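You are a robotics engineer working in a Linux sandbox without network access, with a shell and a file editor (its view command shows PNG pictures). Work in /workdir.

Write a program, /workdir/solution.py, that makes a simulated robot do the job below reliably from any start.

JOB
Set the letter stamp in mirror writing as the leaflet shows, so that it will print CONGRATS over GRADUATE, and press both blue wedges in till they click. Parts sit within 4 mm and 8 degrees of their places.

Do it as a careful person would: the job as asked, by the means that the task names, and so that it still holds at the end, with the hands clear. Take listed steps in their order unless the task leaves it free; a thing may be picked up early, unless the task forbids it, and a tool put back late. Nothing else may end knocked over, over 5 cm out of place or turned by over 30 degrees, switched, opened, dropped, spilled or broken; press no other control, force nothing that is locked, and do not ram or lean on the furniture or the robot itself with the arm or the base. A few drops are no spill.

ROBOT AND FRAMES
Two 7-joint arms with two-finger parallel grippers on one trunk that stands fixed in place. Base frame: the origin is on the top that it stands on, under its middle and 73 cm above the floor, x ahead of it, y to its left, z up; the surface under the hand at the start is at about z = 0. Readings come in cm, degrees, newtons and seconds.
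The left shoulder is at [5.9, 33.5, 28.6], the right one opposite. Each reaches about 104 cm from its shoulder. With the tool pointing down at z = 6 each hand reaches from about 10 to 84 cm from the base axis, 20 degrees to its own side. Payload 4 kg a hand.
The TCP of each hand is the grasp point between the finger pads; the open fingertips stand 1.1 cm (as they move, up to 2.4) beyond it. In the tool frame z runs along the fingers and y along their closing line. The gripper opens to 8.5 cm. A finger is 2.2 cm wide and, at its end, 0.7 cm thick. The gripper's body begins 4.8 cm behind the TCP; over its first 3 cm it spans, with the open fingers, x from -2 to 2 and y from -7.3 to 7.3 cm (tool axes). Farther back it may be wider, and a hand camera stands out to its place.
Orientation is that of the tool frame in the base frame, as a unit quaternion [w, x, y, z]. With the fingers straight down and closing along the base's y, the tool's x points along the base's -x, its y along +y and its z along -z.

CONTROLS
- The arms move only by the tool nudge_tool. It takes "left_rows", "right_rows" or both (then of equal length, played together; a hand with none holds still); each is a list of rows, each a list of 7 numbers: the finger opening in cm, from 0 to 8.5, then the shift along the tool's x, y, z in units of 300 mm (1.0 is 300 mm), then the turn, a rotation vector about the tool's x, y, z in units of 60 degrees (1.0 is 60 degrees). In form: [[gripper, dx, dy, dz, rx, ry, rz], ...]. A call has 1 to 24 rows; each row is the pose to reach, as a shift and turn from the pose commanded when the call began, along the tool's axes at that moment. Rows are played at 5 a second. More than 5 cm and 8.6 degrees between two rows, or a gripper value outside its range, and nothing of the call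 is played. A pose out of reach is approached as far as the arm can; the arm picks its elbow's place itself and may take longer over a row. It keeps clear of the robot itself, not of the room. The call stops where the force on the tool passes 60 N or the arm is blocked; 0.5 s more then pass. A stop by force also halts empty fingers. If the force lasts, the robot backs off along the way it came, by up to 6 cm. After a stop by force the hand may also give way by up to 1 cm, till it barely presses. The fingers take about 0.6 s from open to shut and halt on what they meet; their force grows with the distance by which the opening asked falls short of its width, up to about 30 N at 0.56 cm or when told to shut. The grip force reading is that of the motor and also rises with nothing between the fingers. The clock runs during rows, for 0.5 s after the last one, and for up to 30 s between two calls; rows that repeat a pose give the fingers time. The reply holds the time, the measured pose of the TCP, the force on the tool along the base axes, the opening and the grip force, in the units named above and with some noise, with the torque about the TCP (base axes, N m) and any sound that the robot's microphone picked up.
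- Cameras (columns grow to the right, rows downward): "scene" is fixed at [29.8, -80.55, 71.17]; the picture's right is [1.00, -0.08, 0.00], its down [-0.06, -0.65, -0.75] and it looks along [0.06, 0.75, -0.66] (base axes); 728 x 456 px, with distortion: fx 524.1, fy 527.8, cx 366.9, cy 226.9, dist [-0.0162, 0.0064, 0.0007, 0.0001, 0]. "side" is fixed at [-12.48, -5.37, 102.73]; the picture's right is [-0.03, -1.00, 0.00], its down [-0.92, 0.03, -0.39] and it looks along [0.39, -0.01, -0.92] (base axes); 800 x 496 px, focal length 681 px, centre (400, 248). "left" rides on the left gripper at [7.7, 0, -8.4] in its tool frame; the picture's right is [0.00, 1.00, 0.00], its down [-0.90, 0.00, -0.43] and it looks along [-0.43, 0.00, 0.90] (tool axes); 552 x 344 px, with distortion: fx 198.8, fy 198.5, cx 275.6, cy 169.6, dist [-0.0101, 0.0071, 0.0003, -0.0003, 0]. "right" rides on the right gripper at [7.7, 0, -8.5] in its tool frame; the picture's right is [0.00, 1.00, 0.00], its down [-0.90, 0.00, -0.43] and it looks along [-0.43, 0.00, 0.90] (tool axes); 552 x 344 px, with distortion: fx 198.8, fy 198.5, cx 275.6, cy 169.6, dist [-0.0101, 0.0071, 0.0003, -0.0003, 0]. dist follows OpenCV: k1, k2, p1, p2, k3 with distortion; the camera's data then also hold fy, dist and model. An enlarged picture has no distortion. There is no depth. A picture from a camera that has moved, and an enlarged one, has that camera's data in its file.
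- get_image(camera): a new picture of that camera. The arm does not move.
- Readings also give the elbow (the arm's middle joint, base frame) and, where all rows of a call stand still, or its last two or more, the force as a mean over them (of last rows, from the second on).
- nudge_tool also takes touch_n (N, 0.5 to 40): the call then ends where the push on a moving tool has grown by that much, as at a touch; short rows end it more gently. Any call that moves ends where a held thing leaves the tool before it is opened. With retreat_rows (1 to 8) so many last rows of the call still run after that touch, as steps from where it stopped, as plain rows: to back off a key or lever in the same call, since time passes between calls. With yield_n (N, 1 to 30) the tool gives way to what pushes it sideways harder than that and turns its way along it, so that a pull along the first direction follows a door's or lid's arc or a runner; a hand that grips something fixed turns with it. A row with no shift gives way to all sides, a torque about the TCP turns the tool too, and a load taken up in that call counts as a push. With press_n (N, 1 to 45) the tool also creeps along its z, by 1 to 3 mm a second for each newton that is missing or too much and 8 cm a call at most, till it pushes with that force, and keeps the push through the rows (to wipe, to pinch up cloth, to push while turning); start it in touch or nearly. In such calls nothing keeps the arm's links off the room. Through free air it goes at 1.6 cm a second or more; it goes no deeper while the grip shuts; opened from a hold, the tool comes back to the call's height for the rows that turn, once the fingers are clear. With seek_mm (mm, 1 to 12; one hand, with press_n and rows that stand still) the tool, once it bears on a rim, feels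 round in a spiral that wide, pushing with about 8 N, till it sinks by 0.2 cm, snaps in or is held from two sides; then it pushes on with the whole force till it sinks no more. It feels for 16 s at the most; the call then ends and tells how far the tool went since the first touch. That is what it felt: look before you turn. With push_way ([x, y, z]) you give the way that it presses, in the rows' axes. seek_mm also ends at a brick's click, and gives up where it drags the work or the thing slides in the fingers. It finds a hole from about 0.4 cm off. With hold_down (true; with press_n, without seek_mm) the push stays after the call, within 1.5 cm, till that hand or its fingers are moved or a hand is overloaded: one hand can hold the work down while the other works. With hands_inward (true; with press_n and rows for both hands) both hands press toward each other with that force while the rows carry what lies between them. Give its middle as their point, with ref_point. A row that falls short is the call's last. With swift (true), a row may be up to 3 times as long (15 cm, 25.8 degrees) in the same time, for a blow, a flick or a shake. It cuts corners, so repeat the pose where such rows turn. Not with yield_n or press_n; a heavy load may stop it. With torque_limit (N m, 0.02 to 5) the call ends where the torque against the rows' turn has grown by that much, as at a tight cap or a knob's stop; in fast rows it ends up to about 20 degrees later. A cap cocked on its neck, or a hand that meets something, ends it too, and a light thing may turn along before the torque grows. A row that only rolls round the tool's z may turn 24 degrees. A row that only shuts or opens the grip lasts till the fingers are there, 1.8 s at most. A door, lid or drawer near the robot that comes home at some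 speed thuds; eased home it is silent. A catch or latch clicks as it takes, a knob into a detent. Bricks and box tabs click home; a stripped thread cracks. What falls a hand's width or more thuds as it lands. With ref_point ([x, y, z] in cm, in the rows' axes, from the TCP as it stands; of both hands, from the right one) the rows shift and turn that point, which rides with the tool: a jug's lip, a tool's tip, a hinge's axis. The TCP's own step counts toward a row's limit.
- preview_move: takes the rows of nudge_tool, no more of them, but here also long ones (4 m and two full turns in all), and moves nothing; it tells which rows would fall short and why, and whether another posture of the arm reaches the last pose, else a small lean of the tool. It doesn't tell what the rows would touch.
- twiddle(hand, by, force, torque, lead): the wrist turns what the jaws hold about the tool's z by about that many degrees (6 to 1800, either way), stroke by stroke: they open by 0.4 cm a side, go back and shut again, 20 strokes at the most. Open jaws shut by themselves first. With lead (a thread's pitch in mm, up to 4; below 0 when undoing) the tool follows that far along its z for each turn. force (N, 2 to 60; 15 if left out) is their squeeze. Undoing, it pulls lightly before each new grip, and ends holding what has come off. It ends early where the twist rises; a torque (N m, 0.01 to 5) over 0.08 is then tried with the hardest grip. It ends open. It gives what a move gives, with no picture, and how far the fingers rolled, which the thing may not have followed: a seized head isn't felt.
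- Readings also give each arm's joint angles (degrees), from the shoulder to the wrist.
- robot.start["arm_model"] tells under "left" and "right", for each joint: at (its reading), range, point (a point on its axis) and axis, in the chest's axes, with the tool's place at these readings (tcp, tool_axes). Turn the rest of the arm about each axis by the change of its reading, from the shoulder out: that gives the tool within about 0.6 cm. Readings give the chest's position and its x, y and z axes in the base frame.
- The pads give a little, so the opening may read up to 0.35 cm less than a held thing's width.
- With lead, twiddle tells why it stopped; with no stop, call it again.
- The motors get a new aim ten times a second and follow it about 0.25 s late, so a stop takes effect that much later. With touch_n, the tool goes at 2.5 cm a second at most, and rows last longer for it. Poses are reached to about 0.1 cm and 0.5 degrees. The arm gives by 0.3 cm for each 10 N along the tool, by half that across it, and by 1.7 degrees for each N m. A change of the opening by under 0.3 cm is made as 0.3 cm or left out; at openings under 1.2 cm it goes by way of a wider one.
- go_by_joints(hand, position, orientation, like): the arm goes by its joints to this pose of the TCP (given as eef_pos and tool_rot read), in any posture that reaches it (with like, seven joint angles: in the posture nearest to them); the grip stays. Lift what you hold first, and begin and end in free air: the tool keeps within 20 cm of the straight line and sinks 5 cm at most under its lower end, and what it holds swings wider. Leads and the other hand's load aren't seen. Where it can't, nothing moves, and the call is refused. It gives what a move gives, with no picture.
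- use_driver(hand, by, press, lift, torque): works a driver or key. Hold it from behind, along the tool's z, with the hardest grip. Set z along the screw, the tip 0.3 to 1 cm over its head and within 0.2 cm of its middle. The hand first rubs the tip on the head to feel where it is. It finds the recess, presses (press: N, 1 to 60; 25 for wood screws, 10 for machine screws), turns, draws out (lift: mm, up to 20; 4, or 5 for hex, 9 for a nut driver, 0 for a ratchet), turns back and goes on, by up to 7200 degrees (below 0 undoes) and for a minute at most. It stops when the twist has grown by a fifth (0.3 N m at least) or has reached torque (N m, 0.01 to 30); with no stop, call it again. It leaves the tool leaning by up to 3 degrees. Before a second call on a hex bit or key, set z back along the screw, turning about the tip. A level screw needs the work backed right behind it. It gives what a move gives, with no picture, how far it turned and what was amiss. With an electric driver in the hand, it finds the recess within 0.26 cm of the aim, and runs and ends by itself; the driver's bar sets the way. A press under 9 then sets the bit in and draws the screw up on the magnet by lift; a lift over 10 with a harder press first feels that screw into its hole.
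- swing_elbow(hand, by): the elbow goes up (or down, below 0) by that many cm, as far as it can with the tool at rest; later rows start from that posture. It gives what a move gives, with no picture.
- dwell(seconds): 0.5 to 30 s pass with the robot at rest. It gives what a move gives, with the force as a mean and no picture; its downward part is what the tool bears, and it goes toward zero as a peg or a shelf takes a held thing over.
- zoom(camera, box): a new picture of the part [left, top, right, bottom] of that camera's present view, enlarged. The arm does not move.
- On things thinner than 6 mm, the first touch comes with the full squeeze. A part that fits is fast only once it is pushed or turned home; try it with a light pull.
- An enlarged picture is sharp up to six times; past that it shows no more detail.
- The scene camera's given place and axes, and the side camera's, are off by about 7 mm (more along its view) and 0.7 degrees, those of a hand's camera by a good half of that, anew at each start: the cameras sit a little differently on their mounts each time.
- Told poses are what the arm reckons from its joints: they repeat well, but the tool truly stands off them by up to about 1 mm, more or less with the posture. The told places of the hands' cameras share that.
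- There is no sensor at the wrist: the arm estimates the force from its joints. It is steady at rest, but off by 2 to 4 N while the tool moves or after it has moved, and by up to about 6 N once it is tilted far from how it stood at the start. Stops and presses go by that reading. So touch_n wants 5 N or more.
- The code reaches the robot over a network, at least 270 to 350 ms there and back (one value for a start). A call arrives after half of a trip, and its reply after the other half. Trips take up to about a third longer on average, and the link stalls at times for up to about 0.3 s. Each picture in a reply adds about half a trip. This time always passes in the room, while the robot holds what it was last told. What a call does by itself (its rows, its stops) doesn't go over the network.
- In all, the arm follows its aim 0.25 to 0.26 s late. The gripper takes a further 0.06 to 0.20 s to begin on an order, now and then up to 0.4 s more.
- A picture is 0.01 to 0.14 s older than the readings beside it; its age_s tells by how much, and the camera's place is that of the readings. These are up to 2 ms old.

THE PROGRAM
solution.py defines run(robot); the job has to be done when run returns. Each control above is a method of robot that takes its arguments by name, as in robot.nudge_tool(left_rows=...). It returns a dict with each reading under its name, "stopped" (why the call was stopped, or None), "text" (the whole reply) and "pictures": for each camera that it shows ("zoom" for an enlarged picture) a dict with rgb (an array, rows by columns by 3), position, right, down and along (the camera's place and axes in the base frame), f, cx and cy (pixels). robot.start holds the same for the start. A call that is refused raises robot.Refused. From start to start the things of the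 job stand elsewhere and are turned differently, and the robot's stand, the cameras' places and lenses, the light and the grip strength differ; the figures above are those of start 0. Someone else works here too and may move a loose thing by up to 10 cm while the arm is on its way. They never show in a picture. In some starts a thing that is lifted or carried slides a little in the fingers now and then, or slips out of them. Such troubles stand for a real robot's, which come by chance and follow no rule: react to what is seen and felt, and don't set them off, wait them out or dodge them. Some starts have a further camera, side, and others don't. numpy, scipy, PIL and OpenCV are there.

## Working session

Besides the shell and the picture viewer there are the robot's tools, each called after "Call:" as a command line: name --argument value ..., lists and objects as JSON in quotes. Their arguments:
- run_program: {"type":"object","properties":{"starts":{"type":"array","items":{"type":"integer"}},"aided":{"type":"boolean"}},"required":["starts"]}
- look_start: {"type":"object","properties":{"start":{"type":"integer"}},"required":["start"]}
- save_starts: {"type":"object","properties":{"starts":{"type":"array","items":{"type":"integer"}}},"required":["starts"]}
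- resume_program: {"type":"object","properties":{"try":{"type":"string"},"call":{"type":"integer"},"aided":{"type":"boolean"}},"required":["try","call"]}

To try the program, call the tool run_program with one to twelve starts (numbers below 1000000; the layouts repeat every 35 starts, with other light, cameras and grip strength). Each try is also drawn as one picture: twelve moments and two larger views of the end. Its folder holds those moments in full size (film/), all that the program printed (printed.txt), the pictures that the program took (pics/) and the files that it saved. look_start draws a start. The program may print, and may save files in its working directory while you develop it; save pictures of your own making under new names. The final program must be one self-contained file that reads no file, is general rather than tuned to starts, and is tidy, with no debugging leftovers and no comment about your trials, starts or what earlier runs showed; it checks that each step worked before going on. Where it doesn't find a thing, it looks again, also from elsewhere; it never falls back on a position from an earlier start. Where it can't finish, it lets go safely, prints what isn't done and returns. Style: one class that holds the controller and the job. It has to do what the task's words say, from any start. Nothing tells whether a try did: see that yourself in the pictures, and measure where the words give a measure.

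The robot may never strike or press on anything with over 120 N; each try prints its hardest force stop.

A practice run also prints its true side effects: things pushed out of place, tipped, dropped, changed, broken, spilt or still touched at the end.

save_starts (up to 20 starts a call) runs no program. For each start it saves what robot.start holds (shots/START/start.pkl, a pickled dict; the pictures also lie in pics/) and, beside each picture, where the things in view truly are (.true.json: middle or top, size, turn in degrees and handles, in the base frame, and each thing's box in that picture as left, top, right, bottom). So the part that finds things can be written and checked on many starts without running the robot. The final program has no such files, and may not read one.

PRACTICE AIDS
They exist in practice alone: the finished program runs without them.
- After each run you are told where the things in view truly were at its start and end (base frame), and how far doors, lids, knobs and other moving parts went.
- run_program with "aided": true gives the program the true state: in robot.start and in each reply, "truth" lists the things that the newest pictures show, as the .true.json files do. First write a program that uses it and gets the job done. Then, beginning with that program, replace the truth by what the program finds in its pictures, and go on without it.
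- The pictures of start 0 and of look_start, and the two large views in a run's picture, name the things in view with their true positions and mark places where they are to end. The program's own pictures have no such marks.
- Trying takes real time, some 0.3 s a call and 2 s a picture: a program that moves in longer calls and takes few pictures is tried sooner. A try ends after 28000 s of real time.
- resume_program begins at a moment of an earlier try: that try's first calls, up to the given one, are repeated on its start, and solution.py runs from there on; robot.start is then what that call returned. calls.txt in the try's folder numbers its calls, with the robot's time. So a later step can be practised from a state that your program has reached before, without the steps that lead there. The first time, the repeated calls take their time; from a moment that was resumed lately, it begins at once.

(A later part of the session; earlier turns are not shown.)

Call:
run_program --starts '[165,166,167,168,169,170,171,172,173,174,144,176]' --aided false

```text
start 165: the program ran to its end; ended at 907 s after 480 calls; force stops 0; side effects: none; picture: runs/029_start165/film.png
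truly, at the start (base frame, cm): stamp holder middle [37.3, 9.2, 1.2], turned 61.0 degrees; letter c tile middle [30.2, 41.3, 1.1], turned -75.0 degrees; letter o tile middle [21.5, 7.2, 1.3], turned 48.0 degrees; letter n tile middle [36.8, 29.0, 1.3], turned -115.0 degrees; letter g tile middle [34.6, -27.0, 0.9], turned -114.0 degrees; letter r tile middle [42.1, -11.4, 0.9], turned 2.0 degrees; letter a tile middle [17.8, 0.8, 1.3], turned -97.0 degrees; letter t tile middle [22.0, 0.6, 1.3], turned 64.0 degrees; letter s tile middle [19.8, -13.1, 1.3], turned 112.0 degrees; letter g tile middle [36.5, -17.6, 1.3], turned -78.0 degrees; letter r tile middle [26.6, -4.7, 1.3], turned -3.0 degrees; letter a tile middle [16.2, -5.8, 1.3], turned -148.0 degrees; letter d tile middle [25.5, 23.7, 1.3], turned 54.0 degrees; letter u tile middle [31.7, 28.9, 1.3], turned 65.0 degrees; letter a tile middle [36.5, 41.6, 1.1], turned -141.0 degrees; letter t tile middle [15.7, 35.3, 1.3], turned -149.0 degrees
truly, at the end (base frame, cm): stamp holder middle [37.2, 9.2, 1.2], turned 61.0 degrees; letter c tile middle [38.8, 16.5, 2.2], turned 61.0 degrees; letter o tile middle [37.9, 14.9, 2.2], turned 61.0 degrees; letter n tile middle [37.0, 13.3, 2.2], turned 61.0 degrees; letter g tile middle [42.7, 14.3, 2.1], turned 61.0 degrees; letter r tile middle [41.8, 12.7, 2.1], turned 61.0 degrees; letter a tile middle [40.9, 11.1, 2.2], turned 60.0 degrees; letter t tile middle [33.5, 7.1, 2.2], turned 61.0 degrees; letter s tile middle [32.6, 5.5, 2.2], turned 60.0 degrees; letter g tile middle [36.1, 11.8, 2.2], turned 61.0 degrees; letter r tile middle [35.2, 10.2, 2.2], turned 61.0 degrees; letter a tile middle [34.4, 8.6, 2.2], turned 61.0 degrees; letter d tile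 middle [40.0, 9.5, 2.2], turned 61.0 degrees; letter u tile middle [39.1, 7.9, 2.2], turned 61.0 degrees; letter a tile middle [38.2, 6.3, 2.2], turned 61.0 degrees; letter t tile middle [37.3, 4.8, 2.2], turned 61.0 degrees
Both rows are set and locked.

start 166: the program ran to its end; ended at 886 s after 487 calls; force stops 0; side effects: none; picture: runs/029_start166/film.png
truly, at the start (base frame, cm): stamp holder middle [33.6, 15.9, 1.2], turned 7.0 degrees; letter c tile middle [16.2, 16.6, 1.3], turned 62.0 degrees; letter o tile middle [39.4, 6.7, 0.9], turned 107.0 degrees; letter n tile middle [20.3, -3.6, 1.3], turned -37.0 degrees; letter g tile middle [38.0, -28.0, 1.2], turned 147.0 degrees; letter r tile middle [32.2, -24.4, 1.3], turned 47.0 degrees; letter a tile middle [15.8, -23.2, 1.3], turned 146.0 degrees; letter t tile middle [6.7, -13.6, 0.9], turned -117.0 degrees; letter s tile middle [21.3, -15.6, 1.3], turned 112.0 degrees; letter g tile middle [41.6, -18.1, 0.9], turned 51.0 degrees; letter r tile middle [8.1, -23.9, 0.9], turned 41.0 degrees; letter a tile middle [15.1, -10.6, 1.1], turned -165.0 degrees; letter d tile middle [16.5, 26.5, 1.3], turned 60.0 degrees; letter u tile middle [38.5, 0.3, 1.1], turned -167.0 degrees; letter a tile middle [38.3, 26.5, 1.1], turned 123.0 degrees; letter t tile middle [33.7, 24.6, 1.3], turned 80.0 degrees
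truly, at the end (base frame, cm): stamp holder middle [33.7, 16.1, 1.2], turned 7.0 degrees; letter c tile middle [40.5, 19.2, 2.2], turned 7.0 degrees; letter o tile middle [38.7, 19.0, 2.2], turned 7.0 degrees; letter n tile middle [36.9, 18.8, 2.2], turned -173.0 degrees; letter g tile middle [41.0, 14.7, 2.2], turned 7.0 degrees; letter r tile middle [33.3, 18.3, 2.2], turned 7.0 degrees; letter a tile middle [31.5, 18.1, 2.2], turned 7.0 degrees; letter t tile middle [29.7, 17.9, 2.2], turned 7.0 degrees; letter s tile middle [27.9, 17.7, 2.2], turned -173.0 degrees; letter g tile middle [35.1, 18.5, 2.2], turned 7.0 degrees; letter r tile middle [39.2, 14.5, 2.2], turned 7.0 degrees; letter a tile middle [37.4, 14.3, 2.2], turned 7.0 degrees; letter d tile middle [35.6, 14.1, 2.2], turned 6.0 degrees; letter u tile middle [33.8, 13.8, 2.2], turned 6.0 degrees; letter a tile middle [32.0, 13.6, 2.2], turned 7.0 degrees; letter t tile middle [30.2, 13.4, 2.2], turned 7.0 degrees
Both rows are set and locked.

start 167: the program ran to its end; ended at 791 s after 474 calls; force stops 0; side effects: none; picture: runs/029_start167/film.png
truly, at the start (base frame, cm): stamp holder middle [34.7, -6.5, 1.2], turned -90.0 degrees; letter c tile middle [21.3, 5.3, 1.3], turned -73.0 degrees; letter o tile middle [19.2, 13.5, 0.9], turned -101.0 degrees; letter n tile middle [34.5, 22.4, 1.3], turned -2.0 degrees; letter g tile middle [49.0, -17.6, 0.9], turned -24.0 degrees; letter r tile middle [38.9, -30.7, 1.3], turned 161.0 degrees; letter a tile middle [20.1, -21.4, 1.1], turned 118.0 degrees; letter t tile middle [31.3, -37.6, 1.3], turned -54.0 degrees; letter s tile middle [19.2, -30.1, 0.9], turned -10.0 degrees; letter g tile middle [48.7, -26.2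, 0.9], turned -177.0 degrees; letter r tile middle [28.9, -20.9, 1.3], turned 87.0 degrees; letter a tile middle [28.8, -31.6, 1.3], turned 2.0 degrees; letter d tile middle [21.3, -3.8, 1.3], turned 40.0 degrees; letter u tile middle [42.3, -4.3, 1.3], turned -55.0 degrees; letter a tile middle [44.1, 6.1, 0.9], turned 105.0 degrees; letter t tile middle [21.0, 19.4, 1.3], turned -90.0 degrees
truly, at the end (base frame, cm): stamp holder middle [34.3, -6.6, 1.2], turned -90.0 degrees; letter c tile middle [36.6, -13.8, 2.2], turned -90.0 degrees; letter o tile middle [36.6, -12.0, 2.2], turned -90.0 degrees; letter n tile middle [36.6, -10.2, 2.2], turned 90.0 degrees; letter g tile middle [32.1, -13.8, 2.2], turned -90.0 degrees; letter r tile middle [36.5, -6.6, 2.2], turned -90.0 degrees; letter a tile middle [32.1, -10.2, 2.2], turned -90.0 degrees; letter t tile middle [32.0, -3.0, 2.2], turned -90.0 degrees; letter s tile middle [36.5, -1.2, 2.2], turned -90.0 degrees; letter g tile middle [36.6, -8.4, 2.2], turned -90.0 degrees; letter r tile middle [32.1, -12.0, 2.2], turned -90.0 degrees; letter a tile middle [32.1, -4.8, 2.2], turned -90.0 degrees; letter d tile middle [32.0, -8.4, 2.2], turned -90.0 degrees; letter u tile middle [32.1, -6.6, 2.2], turned -90.0 degrees; letter a tile middle [36.5, -4.8, 2.2], turned -90.0 degrees; letter t tile middle [36.5, -3.0, 2.2], turned -90.0 degrees
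Both rows are set and locked.

start 168: the program ran to its end; ended at 809 s after 462 calls; force stops 0; side effects: none; picture: runs/029_start168/film.png
truly, at the start (base frame, cm): stamp holder middle [34.7, 3.5, 1.2], turned -90.0 degrees; letter c tile middle [34.5, 34.4, 1.3], turned -73.0 degrees; letter o tile middle [43.8, 14.2, 0.9], turned 4.0 degrees; letter n tile middle [38.9, 17.0, 1.3], turned -11.0 degrees; letter g tile middle [38.8, -17.8, 1.3], turned -32.0 degrees; letter r tile middle [37.6, -24.8, 1.3], turned -95.0 degrees; letter a tile middle [30.8, -20.0, 1.3], turned 120.0 degrees; letter t tile middle [19.7, -17.0, 1.1], turned 50.0 degrees; letter s tile middle [30.6, -28.1, 1.3], turned -145.0 degrees; letter g tile middle [44.7, -9.7, 0.9], turned 117.0 degrees; letter r tile middle [13.9, -8.5, 0.9], turned -137.0 degrees; letter a tile middle [21.5, -27.9, 1.3], turned -18.0 degrees; letter d tile middle [19.7, 30.9, 1.1], turned -148.0 degrees; letter u tile middle [21.2, -1.4, 1.3], turned 70.0 degrees; letter a tile middle [26.0, 0.8, 1.3], turned 31.0 degrees; letter t tile middle [25.7, 5.3, 1.3], turned 8.0 degrees
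truly, at the end (base frame, cm): stamp holder middle [34.7, 3.4, 1.2], turned -90.0 degrees; letter c tile middle [36.9, -3.7, 2.2], turned -90.0 degrees; letter o tile middle [37.0, -1.9, 2.2], turned -90.0 degrees; letter n tile middle [37.0, -0.1, 2.2], turned -90.0 degrees; letter g tile middle [37.0, 1.7, 2.2], turned -90.0 degrees; letter r tile middle [32.5, -1.9, 2.2], turned -90.0 degrees; letter a tile middle [32.4, -0.1, 2.2], turned -90.0 degrees; letter t tile middle [37.0, 7.1, 2.2], turned -90.0 degrees; letter s tile middle [37.0, 8.9, 2.2], turned -90.0 degrees; letter g tile middle [32.5, -3.7, 2.2], turned -90.0 degrees; letter r tile middle [37.0, 3.5, 2.2], turned -90.0 degrees; letter a tile middle [37.0, 5.3, 2.2], turned -90.0 degrees; letter d tile middle [32.5, 1.7, 2.2], turned -90.0 degrees; letter u tile middle [32.5, 3.5, 2.2], turned -90.0 degrees; letter a tile middle [32.5, 5.3, 2.2], turned -90.0 degrees; letter t tile middle [32.5, 7.1, 2.2], turned -90.0 degrees
Trying again: the letter G did not get to its place.
Trying again: the letter G is not where it was seen.
Both rows are set and locked.

start 169: the program ran to its end; ended at 974 s after 504 calls; force stops 0; side effects: none; picture: runs/029_start169/film.png
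truly, at the start (base frame, cm): stamp holder middle [29.7, -1.5, 1.2], turned -90.0 degrees; letter c tile middle [35.0, 19.1, 1.3], turned -88.0 degrees; letter o tile middle [31.7, 31.3, 1.1], turned -131.0 degrees; letter n tile middle [17.3, 24.9, 1.3], turned 27.0 degrees; letter g tile middle [38.2, -13.2, 1.1], turned 88.0 degrees; letter r tile middle [41.1, -20.9, 0.9], turned -174.0 degrees; letter a tile middle [24.5, -19.3, 1.3], turned 46.0 degrees; letter t tile middle [20.4, -8.2, 1.3], turned -11.0 degrees; letter s tile middle [14.3, -21.0, 0.9], turned -18.0 degrees; letter g tile middle [35.8, -31.5, 1.3], turned -34.0 degrees; letter r tile middle [7.2, -24.0, 0.9], turned 97.0 degrees; letter a tile middle [16.1, -8.6, 1.3], turned 84.0 degrees; letter d tile middle [30.7, 18.4, 1.3], turned -179.0 degrees; letter u tile middle [38.7, 2.3, 1.1], turned -26.0 degrees; letter a tile middle [17.6, 3.3, 1.3], turned 58.0 degrees; letter t tile middle [37.6, 28.2, 1.3], turned 131.0 degrees
truly, at the end (base frame, cm): stamp holder middle [29.5, -1.5, 1.2], turned -90.0 degrees; letter c tile middle [31.7, -8.6, 2.2], turned -90.0 degrees; letter o tile middle [31.7, -6.8, 2.2], turned 90.0 degrees; letter n tile middle [31.7, -5.0, 2.2], turned 90.0 degrees; letter g tile middle [27.2, -8.6, 2.2], turned -90.0 degrees; letter r tile middle [31.8, -1.4, 2.2], turned -90.0 degrees; letter a tile middle [31.8, 0.4, 2.2], turned -90.0 degrees; letter t tile middle [31.8, 2.2, 2.2], turned -90.0 degrees; letter s tile middle [31.9, 4.0, 2.2], turned -90.0 degrees; letter g tile middle [31.7, -3.2, 2.2], turned -90.0 degrees; letter r tile middle [27.2, -6.8, 2.2], turned -90.0 degrees; letter a tile middle [27.3, 0.4, 2.2], turned -90.0 degrees;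 letter d tile middle [27.3, -3.2, 2.2], turned -90.0 degrees; letter u tile middle [27.3, -1.4, 2.2], turned -90.0 degrees; letter a tile middle [27.3, -5.0, 2.2], turned -90.0 degrees; letter t tile middle [27.3, 2.2, 2.2], turned -90.0 degrees
Trying again: the letter O was not caught between the fingers.
Both rows are set and locked.

start 170: the program ran to its end; ended at 821 s after 469 calls; force stops 0; side effects: none; picture: runs/029_start170/film.png
truly, at the start (base frame, cm): stamp holder middle [29.7, -1.5, 1.2], turned -90.0 degrees; letter c tile middle [18.9, -1.8, 1.3], turned -79.0 degrees; letter o tile middle [37.4, 15.2, 1.3], turned 35.0 degrees; letter n tile middle [15.0, 9.6, 1.1], turned 9.0 degrees; letter g tile middle [30.6, -28.9, 1.3], turned 83.0 degrees; letter r tile middle [38.5, -28.3, 1.1], turned -44.0 degrees; letter a tile middle [20.0, -8.5, 1.3], turned -111.0 degrees; letter t tile middle [15.4, -16.2, 1.2], turned -131.0 degrees; letter s tile middle [22.4, -24.3, 1.3], turned 113.0 degrees; letter g tile middle [43.2, -10.1, 0.9], turned -106.0 degrees; letter r tile middle [9.9, -13.4, 0.9], turned 180.0 degrees; letter a tile middle [26.5, -17.9, 1.3], turned -104.0 degrees; letter d tile middle [28.1, 29.1, 1.3], turned 15.0 degrees; letter u tile middle [14.7, 24.6, 1.1], turned 96.0 degrees; letter a tile middle [38.3, 0.1, 1.1], turned 117.0 degrees; letter t tile middle [19.4, 1.8, 1.3], turned 108.0 degrees
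truly, at the end (base frame, cm): stamp holder middle [29.7, -1.6, 1.2], turned -90.0 degrees; letter c tile middle [31.9, -8.7, 2.2], turned -90.0 degrees; letter o tile middle [31.9, -6.9, 2.2], turned -90.0 degrees; letter n tile middle [31.9, -5.1, 2.2], turned 90.0 degrees; letter g tile middle [27.4, -8.7, 2.2], turned -90.0 degrees; letter r tile middle [31.9, -1.5, 2.2], turned -90.0 degrees; letter a tile middle [31.9, 0.3, 2.2], turned -90.0 degrees; letter t tile middle [27.5, 2.2, 2.2], turned -91.0 degrees; letter s tile middle [32.0, 3.9, 2.2], turned 90.0 degrees; letter g tile middle [31.9, -3.3, 2.2], turned -90.0 degrees; letter r tile middle [27.4, -6.9, 2.2], turned -90.0 degrees; letter a tile middle [27.5, -5.1, 2.2], turned -90.0 degrees; letter d tile middle [27.4, -3.3, 2.2], turned -90.0 degrees; letter u tile middle [27.4, -1.5, 2.2], turned -91.0 degrees; letter a tile middle [27.4, 0.4, 2.2], turned -91.0 degrees; letter t tile middle [32.0, 2.1, 2.2], turned -90.0 degrees
Trying again: the letter T was not lifted.
Trying again: a wedge is not in its place.
Trying again: the left arm could not be parked.
Trying again: the left arm could not be parked.
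Trying again: the left arm could not be parked.
Trying again: the left arm could not be parked.
Trying again: the left arm could not be parked.
Trying again: the left arm could not be parked.
Trying again: the left arm could not be parked.
Trying again: the left arm could not be parked.
Trying again: the left arm could not be parked.
Trying again: the left arm could not be parked.
Trying again: the left arm could not be parked.
Trying again: the left arm could not be parked.
Trying again: the left arm could not be parked.
Trying again: the left arm could not be parked.
Trying again: the left arm could not be parked.
Trying again: the left arm could not be parked.
Trying again: the left arm could not be parked.
Trying again: the left arm could not be parked.
Trying again: the left arm could not be parked.
Stopped: the row GRADUATE could not be got past part 9.
Not done: the row GRADUATE is not locked; letters still to set: none.

start 171: the program ran to its end; ended at 812 s after 448 calls; force stops 0; side effects: none; picture: runs/029_start171/film.png
truly, at the start (base frame, cm): stamp holder middle [29.7, -1.5, 1.2], turned -90.0 degrees; letter c tile middle [17.8, 6.4, 1.3], turned 13.0 degrees; letter o tile middle [20.4, 16.6, 1.3], turned -13.0 degrees; letter n tile middle [37.5, 13.1, 1.3], turned 139.0 degrees; letter g tile middle [41.1, -16.1, 0.9], turned 81.0 degrees; letter r tile middle [36.6, -38.3, 0.9], turned -146.0 degrees; letter a tile middle [21.2, -17.9, 1.3], turned -103.0 degrees; letter t tile middle [15.0, -23.6, 1.1], turned -66.0 degrees; letter s tile middle [21.7, -10.7, 1.3], turned -152.0 degrees; letter g tile middle [37.0, -21.8, 1.3], turned -177.0 degrees; letter r tile middle [14.0, -14.6, 0.9], turned -137.0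 degrees; letter a tile middle [21.6, -27.8, 1.3], turned -58.0 degrees; letter d tile middle [39.7, 2.0, 0.9], turned 70.0 degrees; letter u tile middle [13.9, 20.9, 0.9], turned 117.0 degrees; letter a tile middle [22.5, 4.2, 1.3], turned -9.0 degrees; letter t tile middle [19.3, -4.0, 1.3], turned 161.0 degrees
truly, at the end (base frame, cm): stamp holder middle [29.9, -1.3, 1.2], turned -90.0 degrees; letter c tile middle [32.2, -8.4, 2.2], turned -90.0 degrees; letter o tile middle [32.2, -6.6, 2.2], turned 90.0 degrees; letter n tile middle [32.2, -4.8, 2.2], turned 90.0 degrees; letter g tile middle [27.7, -8.5, 2.2], turned -90.0 degrees; letter r tile middle [27.6, -6.7, 2.2], turned -90.0 degrees; letter a tile middle [27.6, 0.5, 2.2], turned -90.0 degrees; letter t tile middle [27.6, 2.3, 2.2], turned -90.0 degrees; letter s tile middle [32.1, 4.2, 2.2], turned -90.0 degrees; letter g tile middle [32.2, -3.0, 2.2], turned -90.0 degrees; letter r tile middle [32.1, -1.2, 2.2], turned -90.0 degrees; letter a tile middle [32.2, 0.6, 2.2], turned -90.0 degrees; letter d tile middle [27.7, -3.1, 2.2], turned -90.0 degrees; letter u tile middle [27.7, -1.3, 2.2], turned -90.0 degrees; letter a tile middle [27.6, -4.9, 2.2], turned -90.0 degrees; letter t tile middle [32.1, 2.4, 2.2], turned -90.0 degrees
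Both rows are set and locked.

start 172: the program ran to its end; ended at 846 s after 470 calls; force stops 0; side effects: none; picture: runs/029_start172/film.png
truly, at the start (base frame, cm): stamp holder middle [29.7, -1.5, 1.2], turned -90.0 degrees; letter c tile middle [31.2, 16.6, 1.3], turned -161.0 degrees; letter o tile middle [25.0, 31.0, 1.2], turned 170.0 degrees; letter n tile middle [38.1, 31.5, 0.9], turned -108.0 degrees; letter g tile middle [39.6, -11.0, 0.9], turned 29.0 degrees; letter r tile middle [42.4, -18.6, 0.9], turned -139.0 degrees; letter a tile middle [18.6, -11.1, 1.3], turned 93.0 degrees; letter t tile middle [7.3, -13.4, 0.9], turned 72.0 degrees; letter s tile middle [15.9, -22.5, 1.3], turned 139.0 degrees; letter g tile middle [32.4, -14.0, 1.3], turned 15.0 degrees; letter r tile middle [25.3, -30.7, 1.3], turned -177.0 degrees; letter a tile middle [5.8, -25.6, 0.9], turned 72.0 degrees; letter d tile middle [21.8, 19.8, 1.3], turned 65.0 degrees; letter u tile middle [28.1, -15.6, 1.3], turned 114.0 degrees; letter a tile middle [18.7, 5.4, 1.3], turned -13.0 degrees; letter t tile middle [20.7, -5.8, 1.3], turned 37.0 degrees
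truly, at the end (base frame, cm): stamp holder middle [29.8, -1.6, 1.2], turned -90.0 degrees; letter c tile middle [32.0, -8.7, 2.2], turned -90.0 degrees; letter o tile middle [32.1, -6.9, 2.2], turned 90.0 degrees; letter n tile middle [32.1, -5.1, 2.2], turned -90.0 degrees; letter g tile middle [32.1, -3.3, 2.2], turned -90.0 degrees; letter r tile middle [27.6, -6.9, 2.2], turned -90.0 degrees; letter a tile middle [27.5, -5.1, 2.2], turned -90.0 degrees; letter t tile middle [27.5, 2.1, 2.2], turned -90.0 degrees; letter s tile middle [32.1, 3.9, 2.2], turned 89.0 degrees; letter g tile middle [27.6, -8.7, 2.2], turned -90.0 degrees; letter r tile middle [32.0, -1.5, 2.2], turned -90.0 degrees; letter a tile middle [27.6, 0.3, 2.2], turned -90.0 degrees; letter d tile middle [27.6, -3.3, 2.2], turned -90.0 degrees; letter u tile middle [27.5, -1.5, 2.2], turned -90.0 degrees; letter a tile middle [32.1, 0.3, 2.2], turned -90.0 degrees; letter t tile middle [32.1, 2.1, 2.2], turned -90.0 degrees
Both rows are set and locked.

start 173: the program ran to its end; ended at 764 s after 449 calls; force stops 0; side effects: none; picture: runs/029_start173/film.png
truly, at the start (base frame, cm): stamp holder middle [34.0, 3.1, 1.2], turned -91.0 degrees; letter c tile middle [38.7, 17.4, 1.3], turned -111.0 degrees; letter o tile middle [20.4, 10.9, 1.3], turned 19.0 degrees; letter n tile middle [21.9, 25.8, 1.3], turned 107.0 degrees; letter g tile middle [45.6, -11.7, 0.9], turned -24.0 degrees; letter r tile middle [45.3, -28.2, 0.9], turned 172.0 degrees; letter a tile middle [23.3, -3.2, 1.3], turned -90.0 degrees; letter t tile middle [27.4, -9.9, 1.3], turned -169.0 degrees; letter s tile middle [30.5, -20.6, 1.3], turned 42.0 degrees; letter g tile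 middle [40.3, -24.7, 1.3], turned 92.0 degrees; letter r tile middle [29.9, -27.9, 1.3], turned -113.0 degrees; letter a tile middle [19.0, -21.4, 1.1], turned 68.0 degrees; letter d tile middle [40.0, 30.1, 1.3], turned -78.0 degrees; letter u tile middle [33.9, 21.0, 1.3], turned 156.0 degrees; letter a tile middle [43.0, 11.7, 1.1], turned -25.0 degrees; letter t tile middle [20.5, 16.3, 1.3], turned 132.0 degrees
truly, at the end (base frame, cm): stamp holder middle [34.0, 3.0, 1.2], turned -91.0 degrees; letter c tile middle [36.1, -4.1, 2.2], turned -91.0 degrees; letter o tile middle [36.1, -2.3, 2.2], turned 89.0 degrees; letter n tile middle [36.2, -0.5, 2.2], turned 89.0 degrees; letter g tile middle [31.7, -4.0, 2.2], turned -91.0 degrees; letter r tile middle [31.7, -2.2, 2.2], turned -91.0 degrees; letter a tile middle [31.7, -0.4, 2.2], turned -91.0 degrees; letter t tile middle [36.3, 6.7, 2.2], turned -91.0 degrees; letter s tile middle [36.4, 8.5, 2.2], turned 89.0 degrees; letter g tile middle [36.2, 1.3, 2.2], turned -91.0 degrees; letter r tile middle [36.2, 3.1, 2.2], turned -91.0 degrees; letter a tile middle [31.8, 5.0, 2.2], turned -91.0 degrees; letter d tile middle [31.7, 1.4, 2.2], turned -91.0 degrees; letter u tile middle [31.7, 3.2, 2.2], turned -91.0 degrees; letter a tile middle [36.3, 4.9, 2.2], turned -91.0 degrees; letter t tile middle [31.8, 6.8, 2.2], turned -91.0 degrees
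Both rows are set and locked.

start 174: the program ran to its end; ended at 2924 s after 1420 calls; force stops 7, the hardest at 60 N; side effects: none; picture: runs/029_start174/film.png
truly, at the start (base frame, cm): stamp holder middle [30.1, 7.4, 1.2], turned -21.0 degrees; letter c tile middle [33.3, 22.7, 1.3], turned 143.0 degrees; letter o tile middle [43.3, 24.8, 1.1], turned -60.0 degrees; letter n tile middle [36.1, 28.1, 1.3], turned -137.0 degrees; letter g tile middle [45.2, -5.8, 0.9], turned 172.0 degrees; letter r tile middle [43.3, -16.1, 1.1], turned -71.0 degrees; letter a tile middle [20.3, -4.6, 1.2], turned 162.0 degrees; letter t tile middle [28.1, -21.5, 1.3], turned -161.0 degrees; letter s tile middle [31.4, -26.5, 1.3], turned -24.0 degrees; letter g tile middle [40.1, -8.1, 1.3], turned -7.0 degrees; letter r tile middle [21.3, -20.2, 1.3], turned 92.0 degrees; letter a tile middle [17.1, -25.3, 0.9], turned 89.0 degrees; letter d tile middle [20.8, 18.7, 1.3], turned -143.0 degrees; letter u tile middle [37.8, 33.9, 1.3], turned -65.0 degrees; letter a tile middle [29.5, 28.4, 1.3], turned 48.0 degrees; letter t tile middle [43.1, 31.9, 1.2], turned 50.0 degrees
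truly, at the end (base frame, cm): stamp holder middle [34.2, 8.3, 1.2], turned -26.0 degrees; letter c tile middle [41.6, 7.2, 2.2], turned -26.0 degrees; letter o tile middle [39.9, 7.9, 2.2], turned -26.0 degrees; letter n tile middle [38.3, 8.8, 2.2], turned 154.0 degrees; letter g tile middle [39.6, 3.1, 2.2], turned -26.0 degrees; letter r tile middle [38.0, 3.9, 2.2], turned -26.0 degrees; letter a tile middle [36.4, 4.7, 2.2], turned -26.0 degrees; letter t tile middle [31.9, 11.9, 2.2], turned -26.0 degrees; letter s tile middle [30.2, 12.7, 2.2], turned 154.0 degrees; letter g tile middle [36.7, 9.5, 2.2], turned -26.0 degrees; letter r tile middle [35.1, 10.3, 2.2], turned -26.0 degrees; letter a tile middle [31.5, 7.1, 2.2], turned -26.0 degrees; letter d tile middle [34.7, 5.5, 2.2], turned -26.0 degrees; letter u tile middle [33.1, 6.3, 2.2], turned -26.0 degrees; letter a tile middle [33.5, 11.1, 2.2], turned -26.0 degrees; letter t tile middle [29.9, 7.9, 2.2], turned -25.0 degrees
Trying again: the letter S was not lifted.
Trying again: the hand did not get to the letter T.
Trying again: the letter E did not get to its place.
Trying again: the wedge beside GRADUATE did not click.
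Trying again: the wedge beside GRADUATE did not click.
Trying again: the wedge beside GRADUATE did not click.
Trying again: the wedge beside GRADUATE did not click.
Trying again: the wedge beside GRADUATE did not click.
Trying again: the wedge beside GRADUATE did not click.
Trying again: the wedge beside GRADUATE did not click.
Trying again: the wedge beside GRADUATE did not click.
Trying again: the wedge beside GRADUATE did not click.
Trying again: the wedge beside GRADUATE did not click.
Trying again: the wedge beside GRADUATE did not click.
Trying again: the wedge beside GRADUATE did not click.
Trying again: the wedge beside GRADUATE did not click.
Trying again: the wedge beside GRADUATE did not click.
Trying again: the wedge beside GRADUATE did not click.
Trying again: the wedge beside GRADUATE did not click.
Trying again: the wedge beside GRADUATE did not click.
Trying again: the wedge beside GRADUATE did not click.
Trying again: the wedge beside GRADUATE did not click.
Trying again: the wedge beside GRADUATE did not click.
Stopped: the row GRADUATE could not be got past part 10.
Not done: the row GRADUATE is not locked; letters still to set: none.

start 144: the program ran to its end; ended at 854 s after 493 calls; force stops 0; side effects: none; picture: runs/029_start144/film.png
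truly, at the start (base frame, cm): stamp holder middle [34.7, -1.5, 1.2], turned -90.0 degrees; letter c tile middle [42.0, 23.2, 1.3], turned 130.0 degrees; letter o tile middle [44.4, -2.2, 0.9], turned 65.0 degrees; letter n tile middle [43.2, 30.9, 1.1], turned 152.0 degrees; letter g tile middle [43.9, -32.3, 1.1], turned 143.0 degrees; letter r tile middle [36.3, -18.6, 1.3], turned -72.0 degrees; letter a tile middle [30.4, -23.3, 1.3], turned -87.0 degrees; letter t tile middle [28.3, -31.3, 1.3], turned 156.0 degrees; letter s tile middle [6.7, -12.5, 0.9], turned 161.0 degrees; letter g tile middle [44.2, -20.7, 0.9], turned 174.0 degrees; letter r tile middle [27.8, -15.9, 1.3], turned 92.0 degrees; letter a tile middle [18.8, -29.8, 0.9], turned -103.0 degrees; letter d tile middle [24.1, 6.8, 1.3], turned -133.0 degrees; letter u tile middle [40.8, 17.4, 1.3], turned 151.0 degrees; letter a tile middle [28.1, 21.8, 1.3], turned -87.0 degrees; letter t tile middle [22.0, 18.7, 1.3], turned -173.0 degrees
truly, at the end (base frame, cm): stamp holder middle [34.8, -1.7, 1.2], turned -90.0 degrees; letter c tile middle [37.0, -8.8, 2.2], turned -90.0 degrees; letter o tile middle [37.0, -7.0, 2.2], turned 90.0 degrees; letter n tile middle [37.0, -5.2, 2.2], turned 90.0 degrees; letter g tile middle [32.5, -8.8, 2.2], turned -90.0 degrees; letter r tile middle [37.0, -1.6, 2.2], turned -90.0 degrees; letter a tile middle [37.0, 0.2, 2.2], turned -90.0 degrees; letter t tile middle [32.5, 2.0, 2.2], turned -90.0 degrees; letter s tile middle [37.0, 3.8, 2.2], turned 90.0 degrees; letter g tile middle [37.0, -3.4, 2.2], turned -90.0 degrees; letter r tile middle [32.6, -7.0, 2.2], turned -90.0 degrees; letter a tile middle [32.5, 0.2, 2.2], turned -90.0 degrees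; letter d tile middle [32.5, -3.4, 2.2], turned -90.0 degrees; letter u tile middle [32.5, -1.6, 2.2], turned -90.0 degrees; letter a tile middle [32.5, -5.2, 2.2], turned -90.0 degrees; letter t tile middle [37.0, 2.0, 2.2], turned -90.0 degrees
Both rows are set and locked.

start 176: the program ran to its end; ended at 978 s after 527 calls; force stops 0; side effects: none; picture: runs/029_start176/film.png
truly, at the start (base frame, cm): stamp holder middle [29.7, 3.5, 1.2], turned -90.0 degrees; letter c tile middle [38.5, -0.3, 1.1], turned -99.0 degrees; letter o tile middle [38.5, 5.3, 1.1], turned 135.0 degrees; letter n tile middle [15.8, 19.9, 1.3], turned 68.0 degrees; letter g tile middle [39.6, -21.7, 0.9], turned -75.0 degrees; letter r tile middle [32.5, -27.0, 1.3], turned -101.0 degrees; letter a tile middle [15.9, -13.5, 1.3], turned -93.0 degrees; letter t tile middle [8.6, -25.2, 0.9], turned -90.0 degrees; letter s tile middle [5.3, -8.8, 0.9], turned -121.0 degrees; letter g tile middle [31.5, -19.7, 1.3], turned -75.0 degrees; letter r tile middle [27.1, -20.7, 1.3], turned 93.0 degrees; letter a tile middle [20.2, -4.1, 1.3], turned -66.0 degrees; letter d tile middle [37.6, 36.6, 0.9], turned 89.0 degrees; letter u tile middle [19.3, 3.7, 1.3], turned -73.0 degrees; letter a tile middle [38.8, 23.2, 1.1], turned 129.0 degrees; letter t tile middle [18.7, 29.2, 1.3], turned -35.0 degrees
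truly, at the end (base frame, cm): stamp holder middle [29.7, 3.5, 1.2], turned -90.0 degrees; letter c tile middle [31.9, -3.6, 2.2], turned -90.0 degrees; letter o tile middle [31.9, -1.8, 2.2], turned 90.0 degrees; letter n tile middle [31.9, 0.0, 2.2], turned 90.0 degrees; letter g tile middle [31.9, 1.8, 2.2], turned -90.0 degrees; letter r tile middle [31.9, 3.6, 2.2], turned -90.0 degrees; letter a tile middle [27.5, 0.0, 2.2], turned -90.0 degrees; letter t tile middle [27.5, 7.3, 2.2], turned -90.0 degrees; letter s tile middle [32.0, 9.0, 2.2], turned 90.0 degrees; letter g tile middle [27.4, -3.6, 2.2], turned -90.0 degrees; letter r tile middle [27.4, -1.8, 2.2], turned -90.0 degrees; letter a tile middle [31.9, 5.4, 2.2], turned -90.0 degrees; letter d tile middle [27.4, 1.8, 2.2], turned -90.0 degrees; letter u tile middle [27.4, 3.6, 2.2], turned -90.0 degrees; letter a tile middle [27.4, 5.4, 2.2], turned -90.0 degrees; letter t tile middle [32.0, 7.2, 2.2], turned -90.0 degrees
Both rows are set and locked.
```

View /workdir/runs/029_start170/film.png

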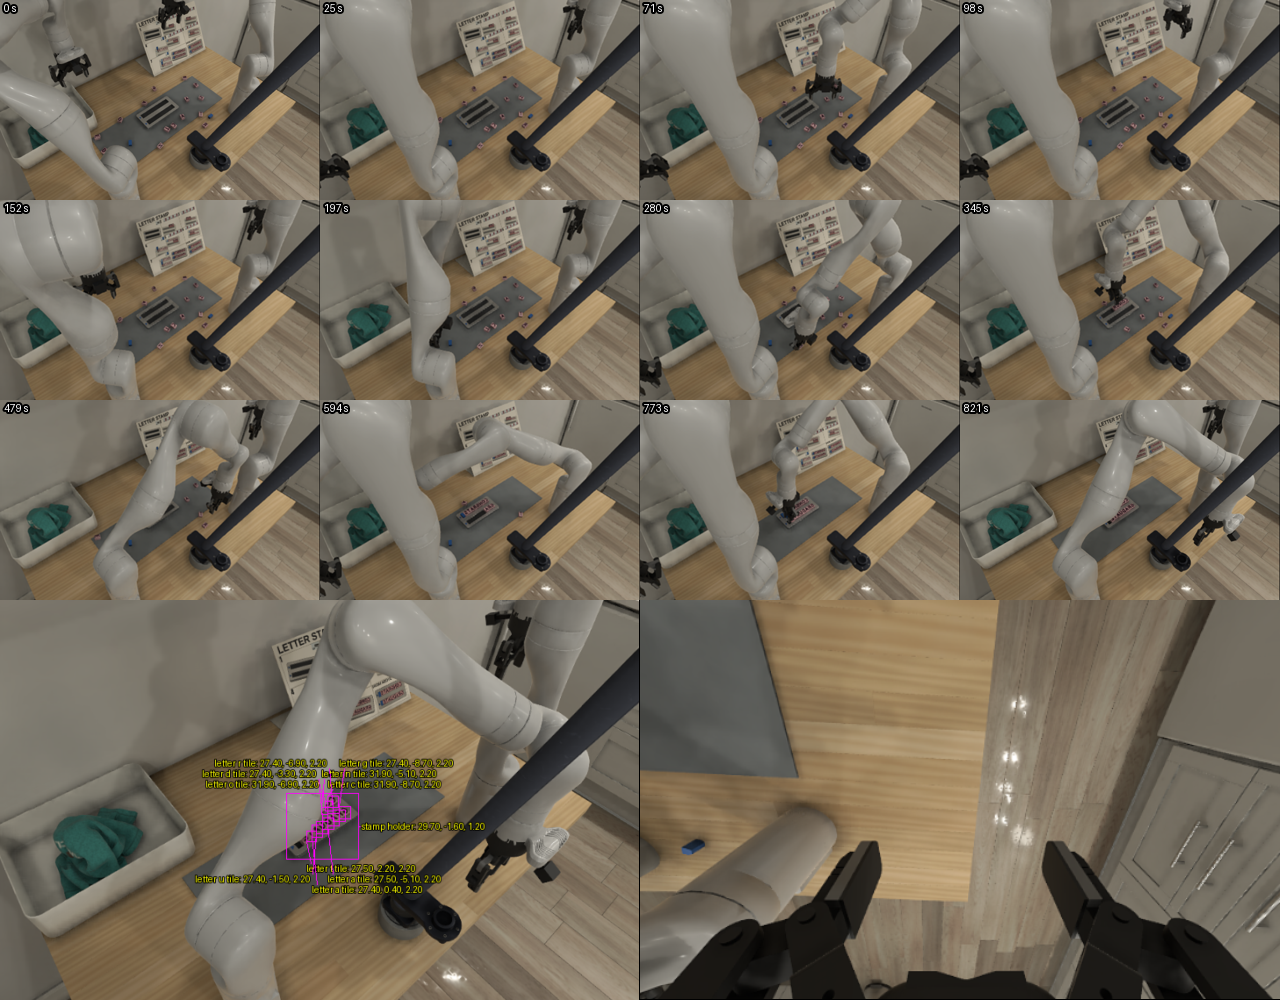

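View /workdir/runs/029_start174/film.png

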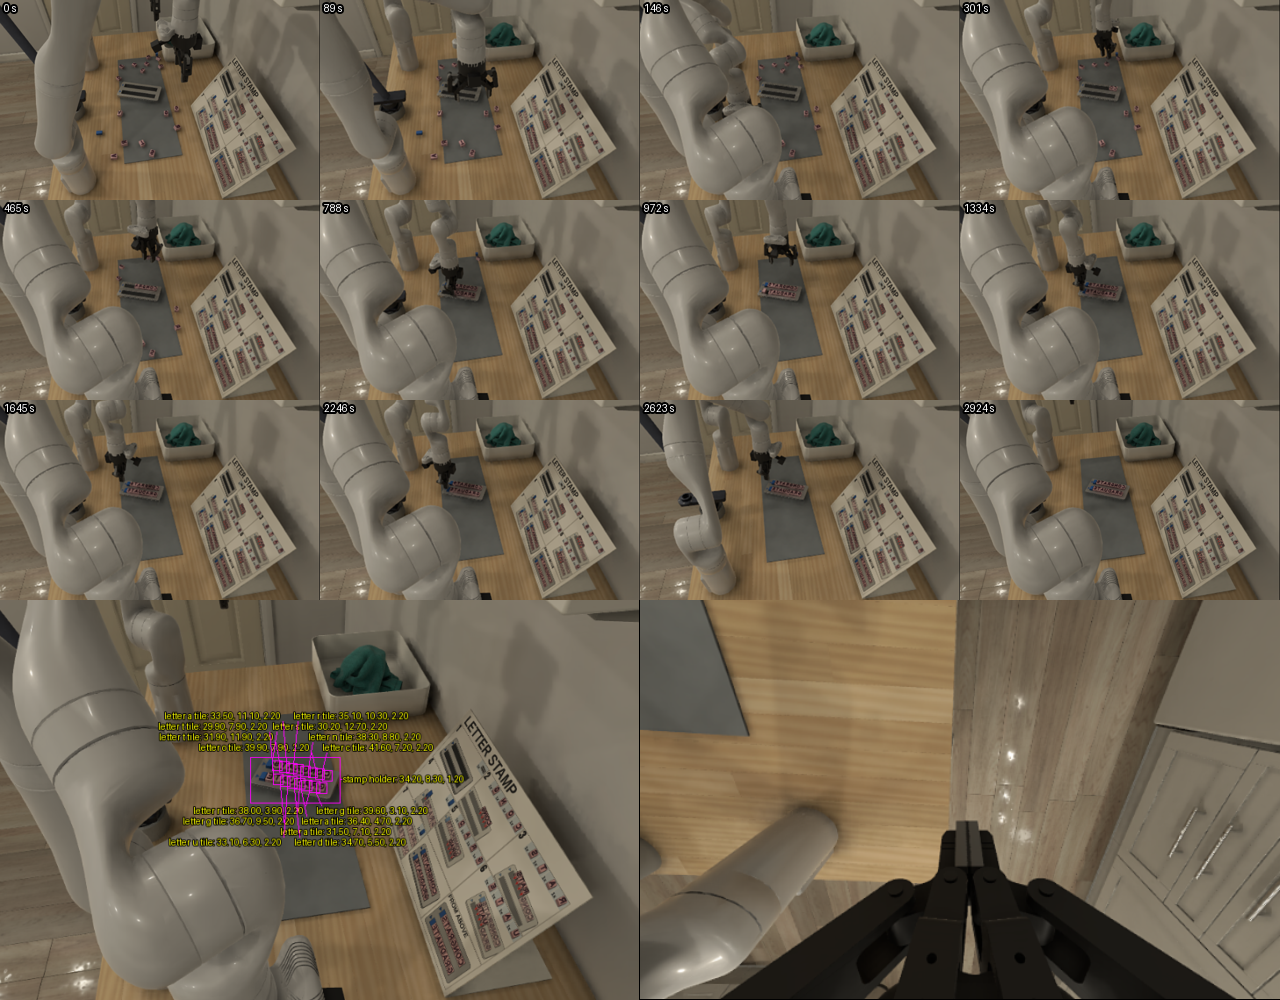

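```bash
cd /workdir && ls runs/029_start170 runs/029_start170/film && ls runs/029_start170/pics | tail -20 && tail -40 runs/029_start170/calls.txt | cut -c1-260; cat src/dev_base.py | head -120
```

```text
runs/029_start170:
calls.txt
film
film.png
pics
printed.txt
solution.py

runs/029_start170/film:
00_0s.png
01_25s.png
02_71s.png
03_98s.png
04_152s.png
05_197s.png
06_280s.png
07_345s.png
08_479s.png
09_594s.png
10_773s.png
11_821s.png
491_zoom.json
491_zoom.png
492_zoom.json
492_zoom.png
499_zoom.json
499_zoom.png
501_zoom.json
501_zoom.png
503_zoom.json
503_zoom.png
505_zoom.json
505_zoom.png
506_zoom.json
506_zoom.png
510_zoom.json
510_zoom.png
516_zoom.json
516_zoom.png
519_zoom.json
519_zoom.png
430 754.1 s nudge_tool
431 754.5 s zoom
432 758.2 s nudge_tool
433 758.5 s zoom
434 761.1 s preview_move
435 763.6 s nudge_tool
436 763.9 s zoom
437 766.3 s nudge_tool
438 767.9 s nudge_tool
439 769.5 s nudge_tool
440 771.0 s nudge_tool
441 772.9 s nudge_tool
442 773.3 s zoom
443 774.3 s zoom
444 775.6 s nudge_tool
445 776.6 s nudge_tool
446 777.6 s nudge_tool
447 779.9 s nudge_tool
448 781.3 s nudge_tool
449 782.7 s nudge_tool
450 783.0 s zoom
451 786.5 s nudge_tool
452 786.8 s zoom
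453 791.7 s nudge_tool
454 792.0 s zoom
455 794.1 s nudge_tool
456 794.5 s zoom
457 795.1 s zoom
458 796.3 s preview_move
459 797.1 s preview_move
460 800.3 s nudge_tool
461 800.6 s zoom
462 805.0 s nudge_tool
463 805.5 s preview_move
464 810.5 s nudge_tool
465 815.2 s nudge_tool
466 815.5 s zoom
467 816.1 s preview_move
468 820.0 s nudge_tool
469 820.4 s zoom


import pickle, time
from PIL import Image
LOG=open('log.txt','w',buffering=1)
def log(*a): print(*[np.round(x,2).tolist() if isinstance(x,np.ndarray) else round(float(x),3) if isinstance(x,float) else x for x in a],file=LOG)
def brief(t): return None if t is None else '%s %s s%.2f v%.2f'%(t.kind,np.round(twist(t.pose),2).tolist(),t.score,t.seen)
class Quit(Exception): pass
class Dev(StampSetter):
    n=0
    def develop(self,hand,p,opening):
        self.n+=1
        pickle.dump(dict({k:v for k,v in p.items() if k!='rgb'},hand=hand,opening=opening,mount=self.told_mount[hand],cal=self.mount[hand],filled=list(self.filled),holder=self.holder and self.holder.pose),open('v%03d.pkl'%self.n,'wb'))
        log('view',self.n,hand,'f',p['f'])
        return super().develop(hand,p,opening)
    def play(self,hand,poses,**kw):
        ok=super().play(hand,poses,**kw); s=self.state
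        log('play',hand,len(poses),ok,'t',s['clock'],'at',np.array(s[hand+'_eef_pos']),'err',twist(inv(poses[-1])@self.tool(hand)),'F',s[hand+'_wrist_force'],'w',s[hand+'_grip_width'],s['stopped'],kw or '',*[l for l in s['text'].split('\n') if not l.startswith(('left','right','chest','clock','head'))],*((np.round(s[hand+'_joint angles']),) if len(poses)>4 else ()))
        return ok
    def identify(self,*a):
        t=super().identify(*a); log('ident_' if self.quiet else 'identify',brief(t)); return t
    def match_holder(self,v):
        t=super().match_holder(v); log('match',brief(t),self.triangles(v,t.pose)); return t
    def calibrate(self,hand):
        super().calibrate(hand); log('cal',hand,twist(inv(self.told_mount[hand])@self.mount[hand]),brief(self.holder))
    def park(self,hand):
        w=self.wound(hand); super().park(hand); log('PARKED','WOUND' if w else '',hand,self.state['clock'],np.round(self.state[hand+'_joint angles']),np.array(self.state[hand+'_eef_pos']))
    def snap(self):
        k=self.robot.start.get('clock'); d={k:v for k,v in self.__dict__.items() if k not in('robot','state','room','troubles')}; d['room']=self.room.astype(np.float16)
        return d
    def survey(self):
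        super().survey(); pickle.dump(self.snap(),open('survey.pkl','wb')); log('SURVEY',''.join(sorted(p.kind[0] for p in self.parts)),min(p.score for p in self.parts))
    def advance(self,row):
        kind=(*KINDS[row],'press')[self.filled[row]]
        log('FILL',row,kind,'t',self.state['clock']); pickle.dump(dict(self.snap(),room=None),open('fill%d%d.pkl'%(row,self.filled[row]),'wb')); t=time.time(); super().advance(row); log('DONE',kind,time.time()-t)
    def inspect_holder(self):
        log('INSPECT',list(self.filled)); self.insp=True
        try: n=super().inspect_holder()
        finally: self.insp=False
        log('INSPECTED',n,list(self.filled),[brief(p) for p in self.strays()]); return n
    insp=False
    def study(self,blue,point):
        log('STUDY',blue,point,dict(+self.missing())); t=time.time(); self.quiet=True
        try: super().study(blue,point)
        finally: self.quiet=False
        log('STUDIED',[(round(float(f.score),2),int(np.argmax([(f.pose@inv(r))[2,2] for r in RESTS]))) for f in [self.noted]],brief(self.noted),'%.0fs'%(time.time()-t))
    quiet=False
    def note(self,p):
        self.noted=p or getattr(self,'noted',None); super().note(p)
    def choose(self,kind,target):
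        t=time.time(); p=super().choose(kind,target); log('PLAN','direct' if p.goal is target else 'RELAY',p.hand,brief(p.part) if hasattr(p.part,'seen') else p.part.kind,'cost',p.cost,'grip',twist(p.grip@DOWN_),'open',p.opening,'slack',self.slack,'rest',turn_of(p.rest),'%.1fs'%(time.time()-t)); return p
    def feasible(self,p):
        ok=super().feasible(p)
        if not ok: log('INFEASIBLE',p.hand,p.cost,twist(p.grip@DOWN_))
        return ok
    def in_reach(self,hand,*a):
        r=self.robot; outer=self
        class W:
            Refused=r.Refused
            def preview_move(s,**k):
                try: o=r.preview_move(**k)
                except r.Refused as e: log('REFUSED',str(e)[:200]); raise
                if 'fall short' in o['text']: log('PREVIEW',o['text'][:400].replace('\n',' / '))
                return o
        self.robot=W()
        try: return super().in_reach(hand,*a)
        finally: self.robot=r
    fits=[]
    def fit(self,*a,**k):
        self.last=super().fit(*a,**k); self.fits=self.fits[-30:]+[self.last]; return self.last
    def check_grip(self):
        g=self.held.grip; self.fits=[]
        try: super().check_grip()
        finally:
            b=max(self.fits[3:],key=lambda f:f.score); P=self.tool(self.held.hand)@inv(g)
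            log('grip',self.held.kind,twist(g@inv(self.held.grip)),'tight',max(f.score for f in self.fits[:3]),'loose',b.score,twist(inv(P)@b.pose))
    def track_holder(self,v):
        H=self.holder.pose; ok=super().track_holder(v); b=self.fits[-5]; log('holder',ok,twist(inv(H)@self.holder.pose),'all',[round(float(f.score),2) for f in self.fits[-5:]],b.score,b.seen); return ok
    def seated(self,view,row,index):
        self.fits=[]; ok=super().seated(view,row,index); b=max(self.fits,key=lambda f:f.score)
        if not self.insp or index<self.filled[row] or ok: log('seat' if self.insp else 'is_set',bool(ok),b.kind,twist(inv(self.place(row,index))@b.pose)[[0,1,5]],b.score)
        return ok
    def take_stock(self,p):
        log('STOCK',dict(+self.missing())); super().take_stock(p); log('STOCKED',dict(+self.missing()),''.join(sorted(p.kind[0] for p in self.parts)))
    def press_wedge(self,row):
        super().press_wedge(row); log('PRESSED',self.n)
    ntroubles=0
    def report(self,t):
        log('TROUBLE',t,'t',self.state['clock']); self.ntroubles+=1; print(int(self.state['clock']),t if isinstance(t,Trouble) else repr(t))
        if isinstance(t,ValueError): import traceback; log(traceback.format_exc())
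        self.look(self.active); log('troubleview',self.n)
        pickle.dump(self.snap(),open('trouble%d.pkl'%self.ntroubles,'wb'))
        if self.ntroubles>self.limit: raise Quit
    limit=25
DOWN_=frame(turn=(0,180,0))
def guard(f):
    import traceback
    try: f()
    except Quit: print('quit')
    except Trouble as t: print('trouble',t)
    except Exception as e: log(traceback.format_exc()); print('CRASH',repr(e)[:150],[x.name for x in traceback.extract_tb(e.__traceback__)][-3:])
```

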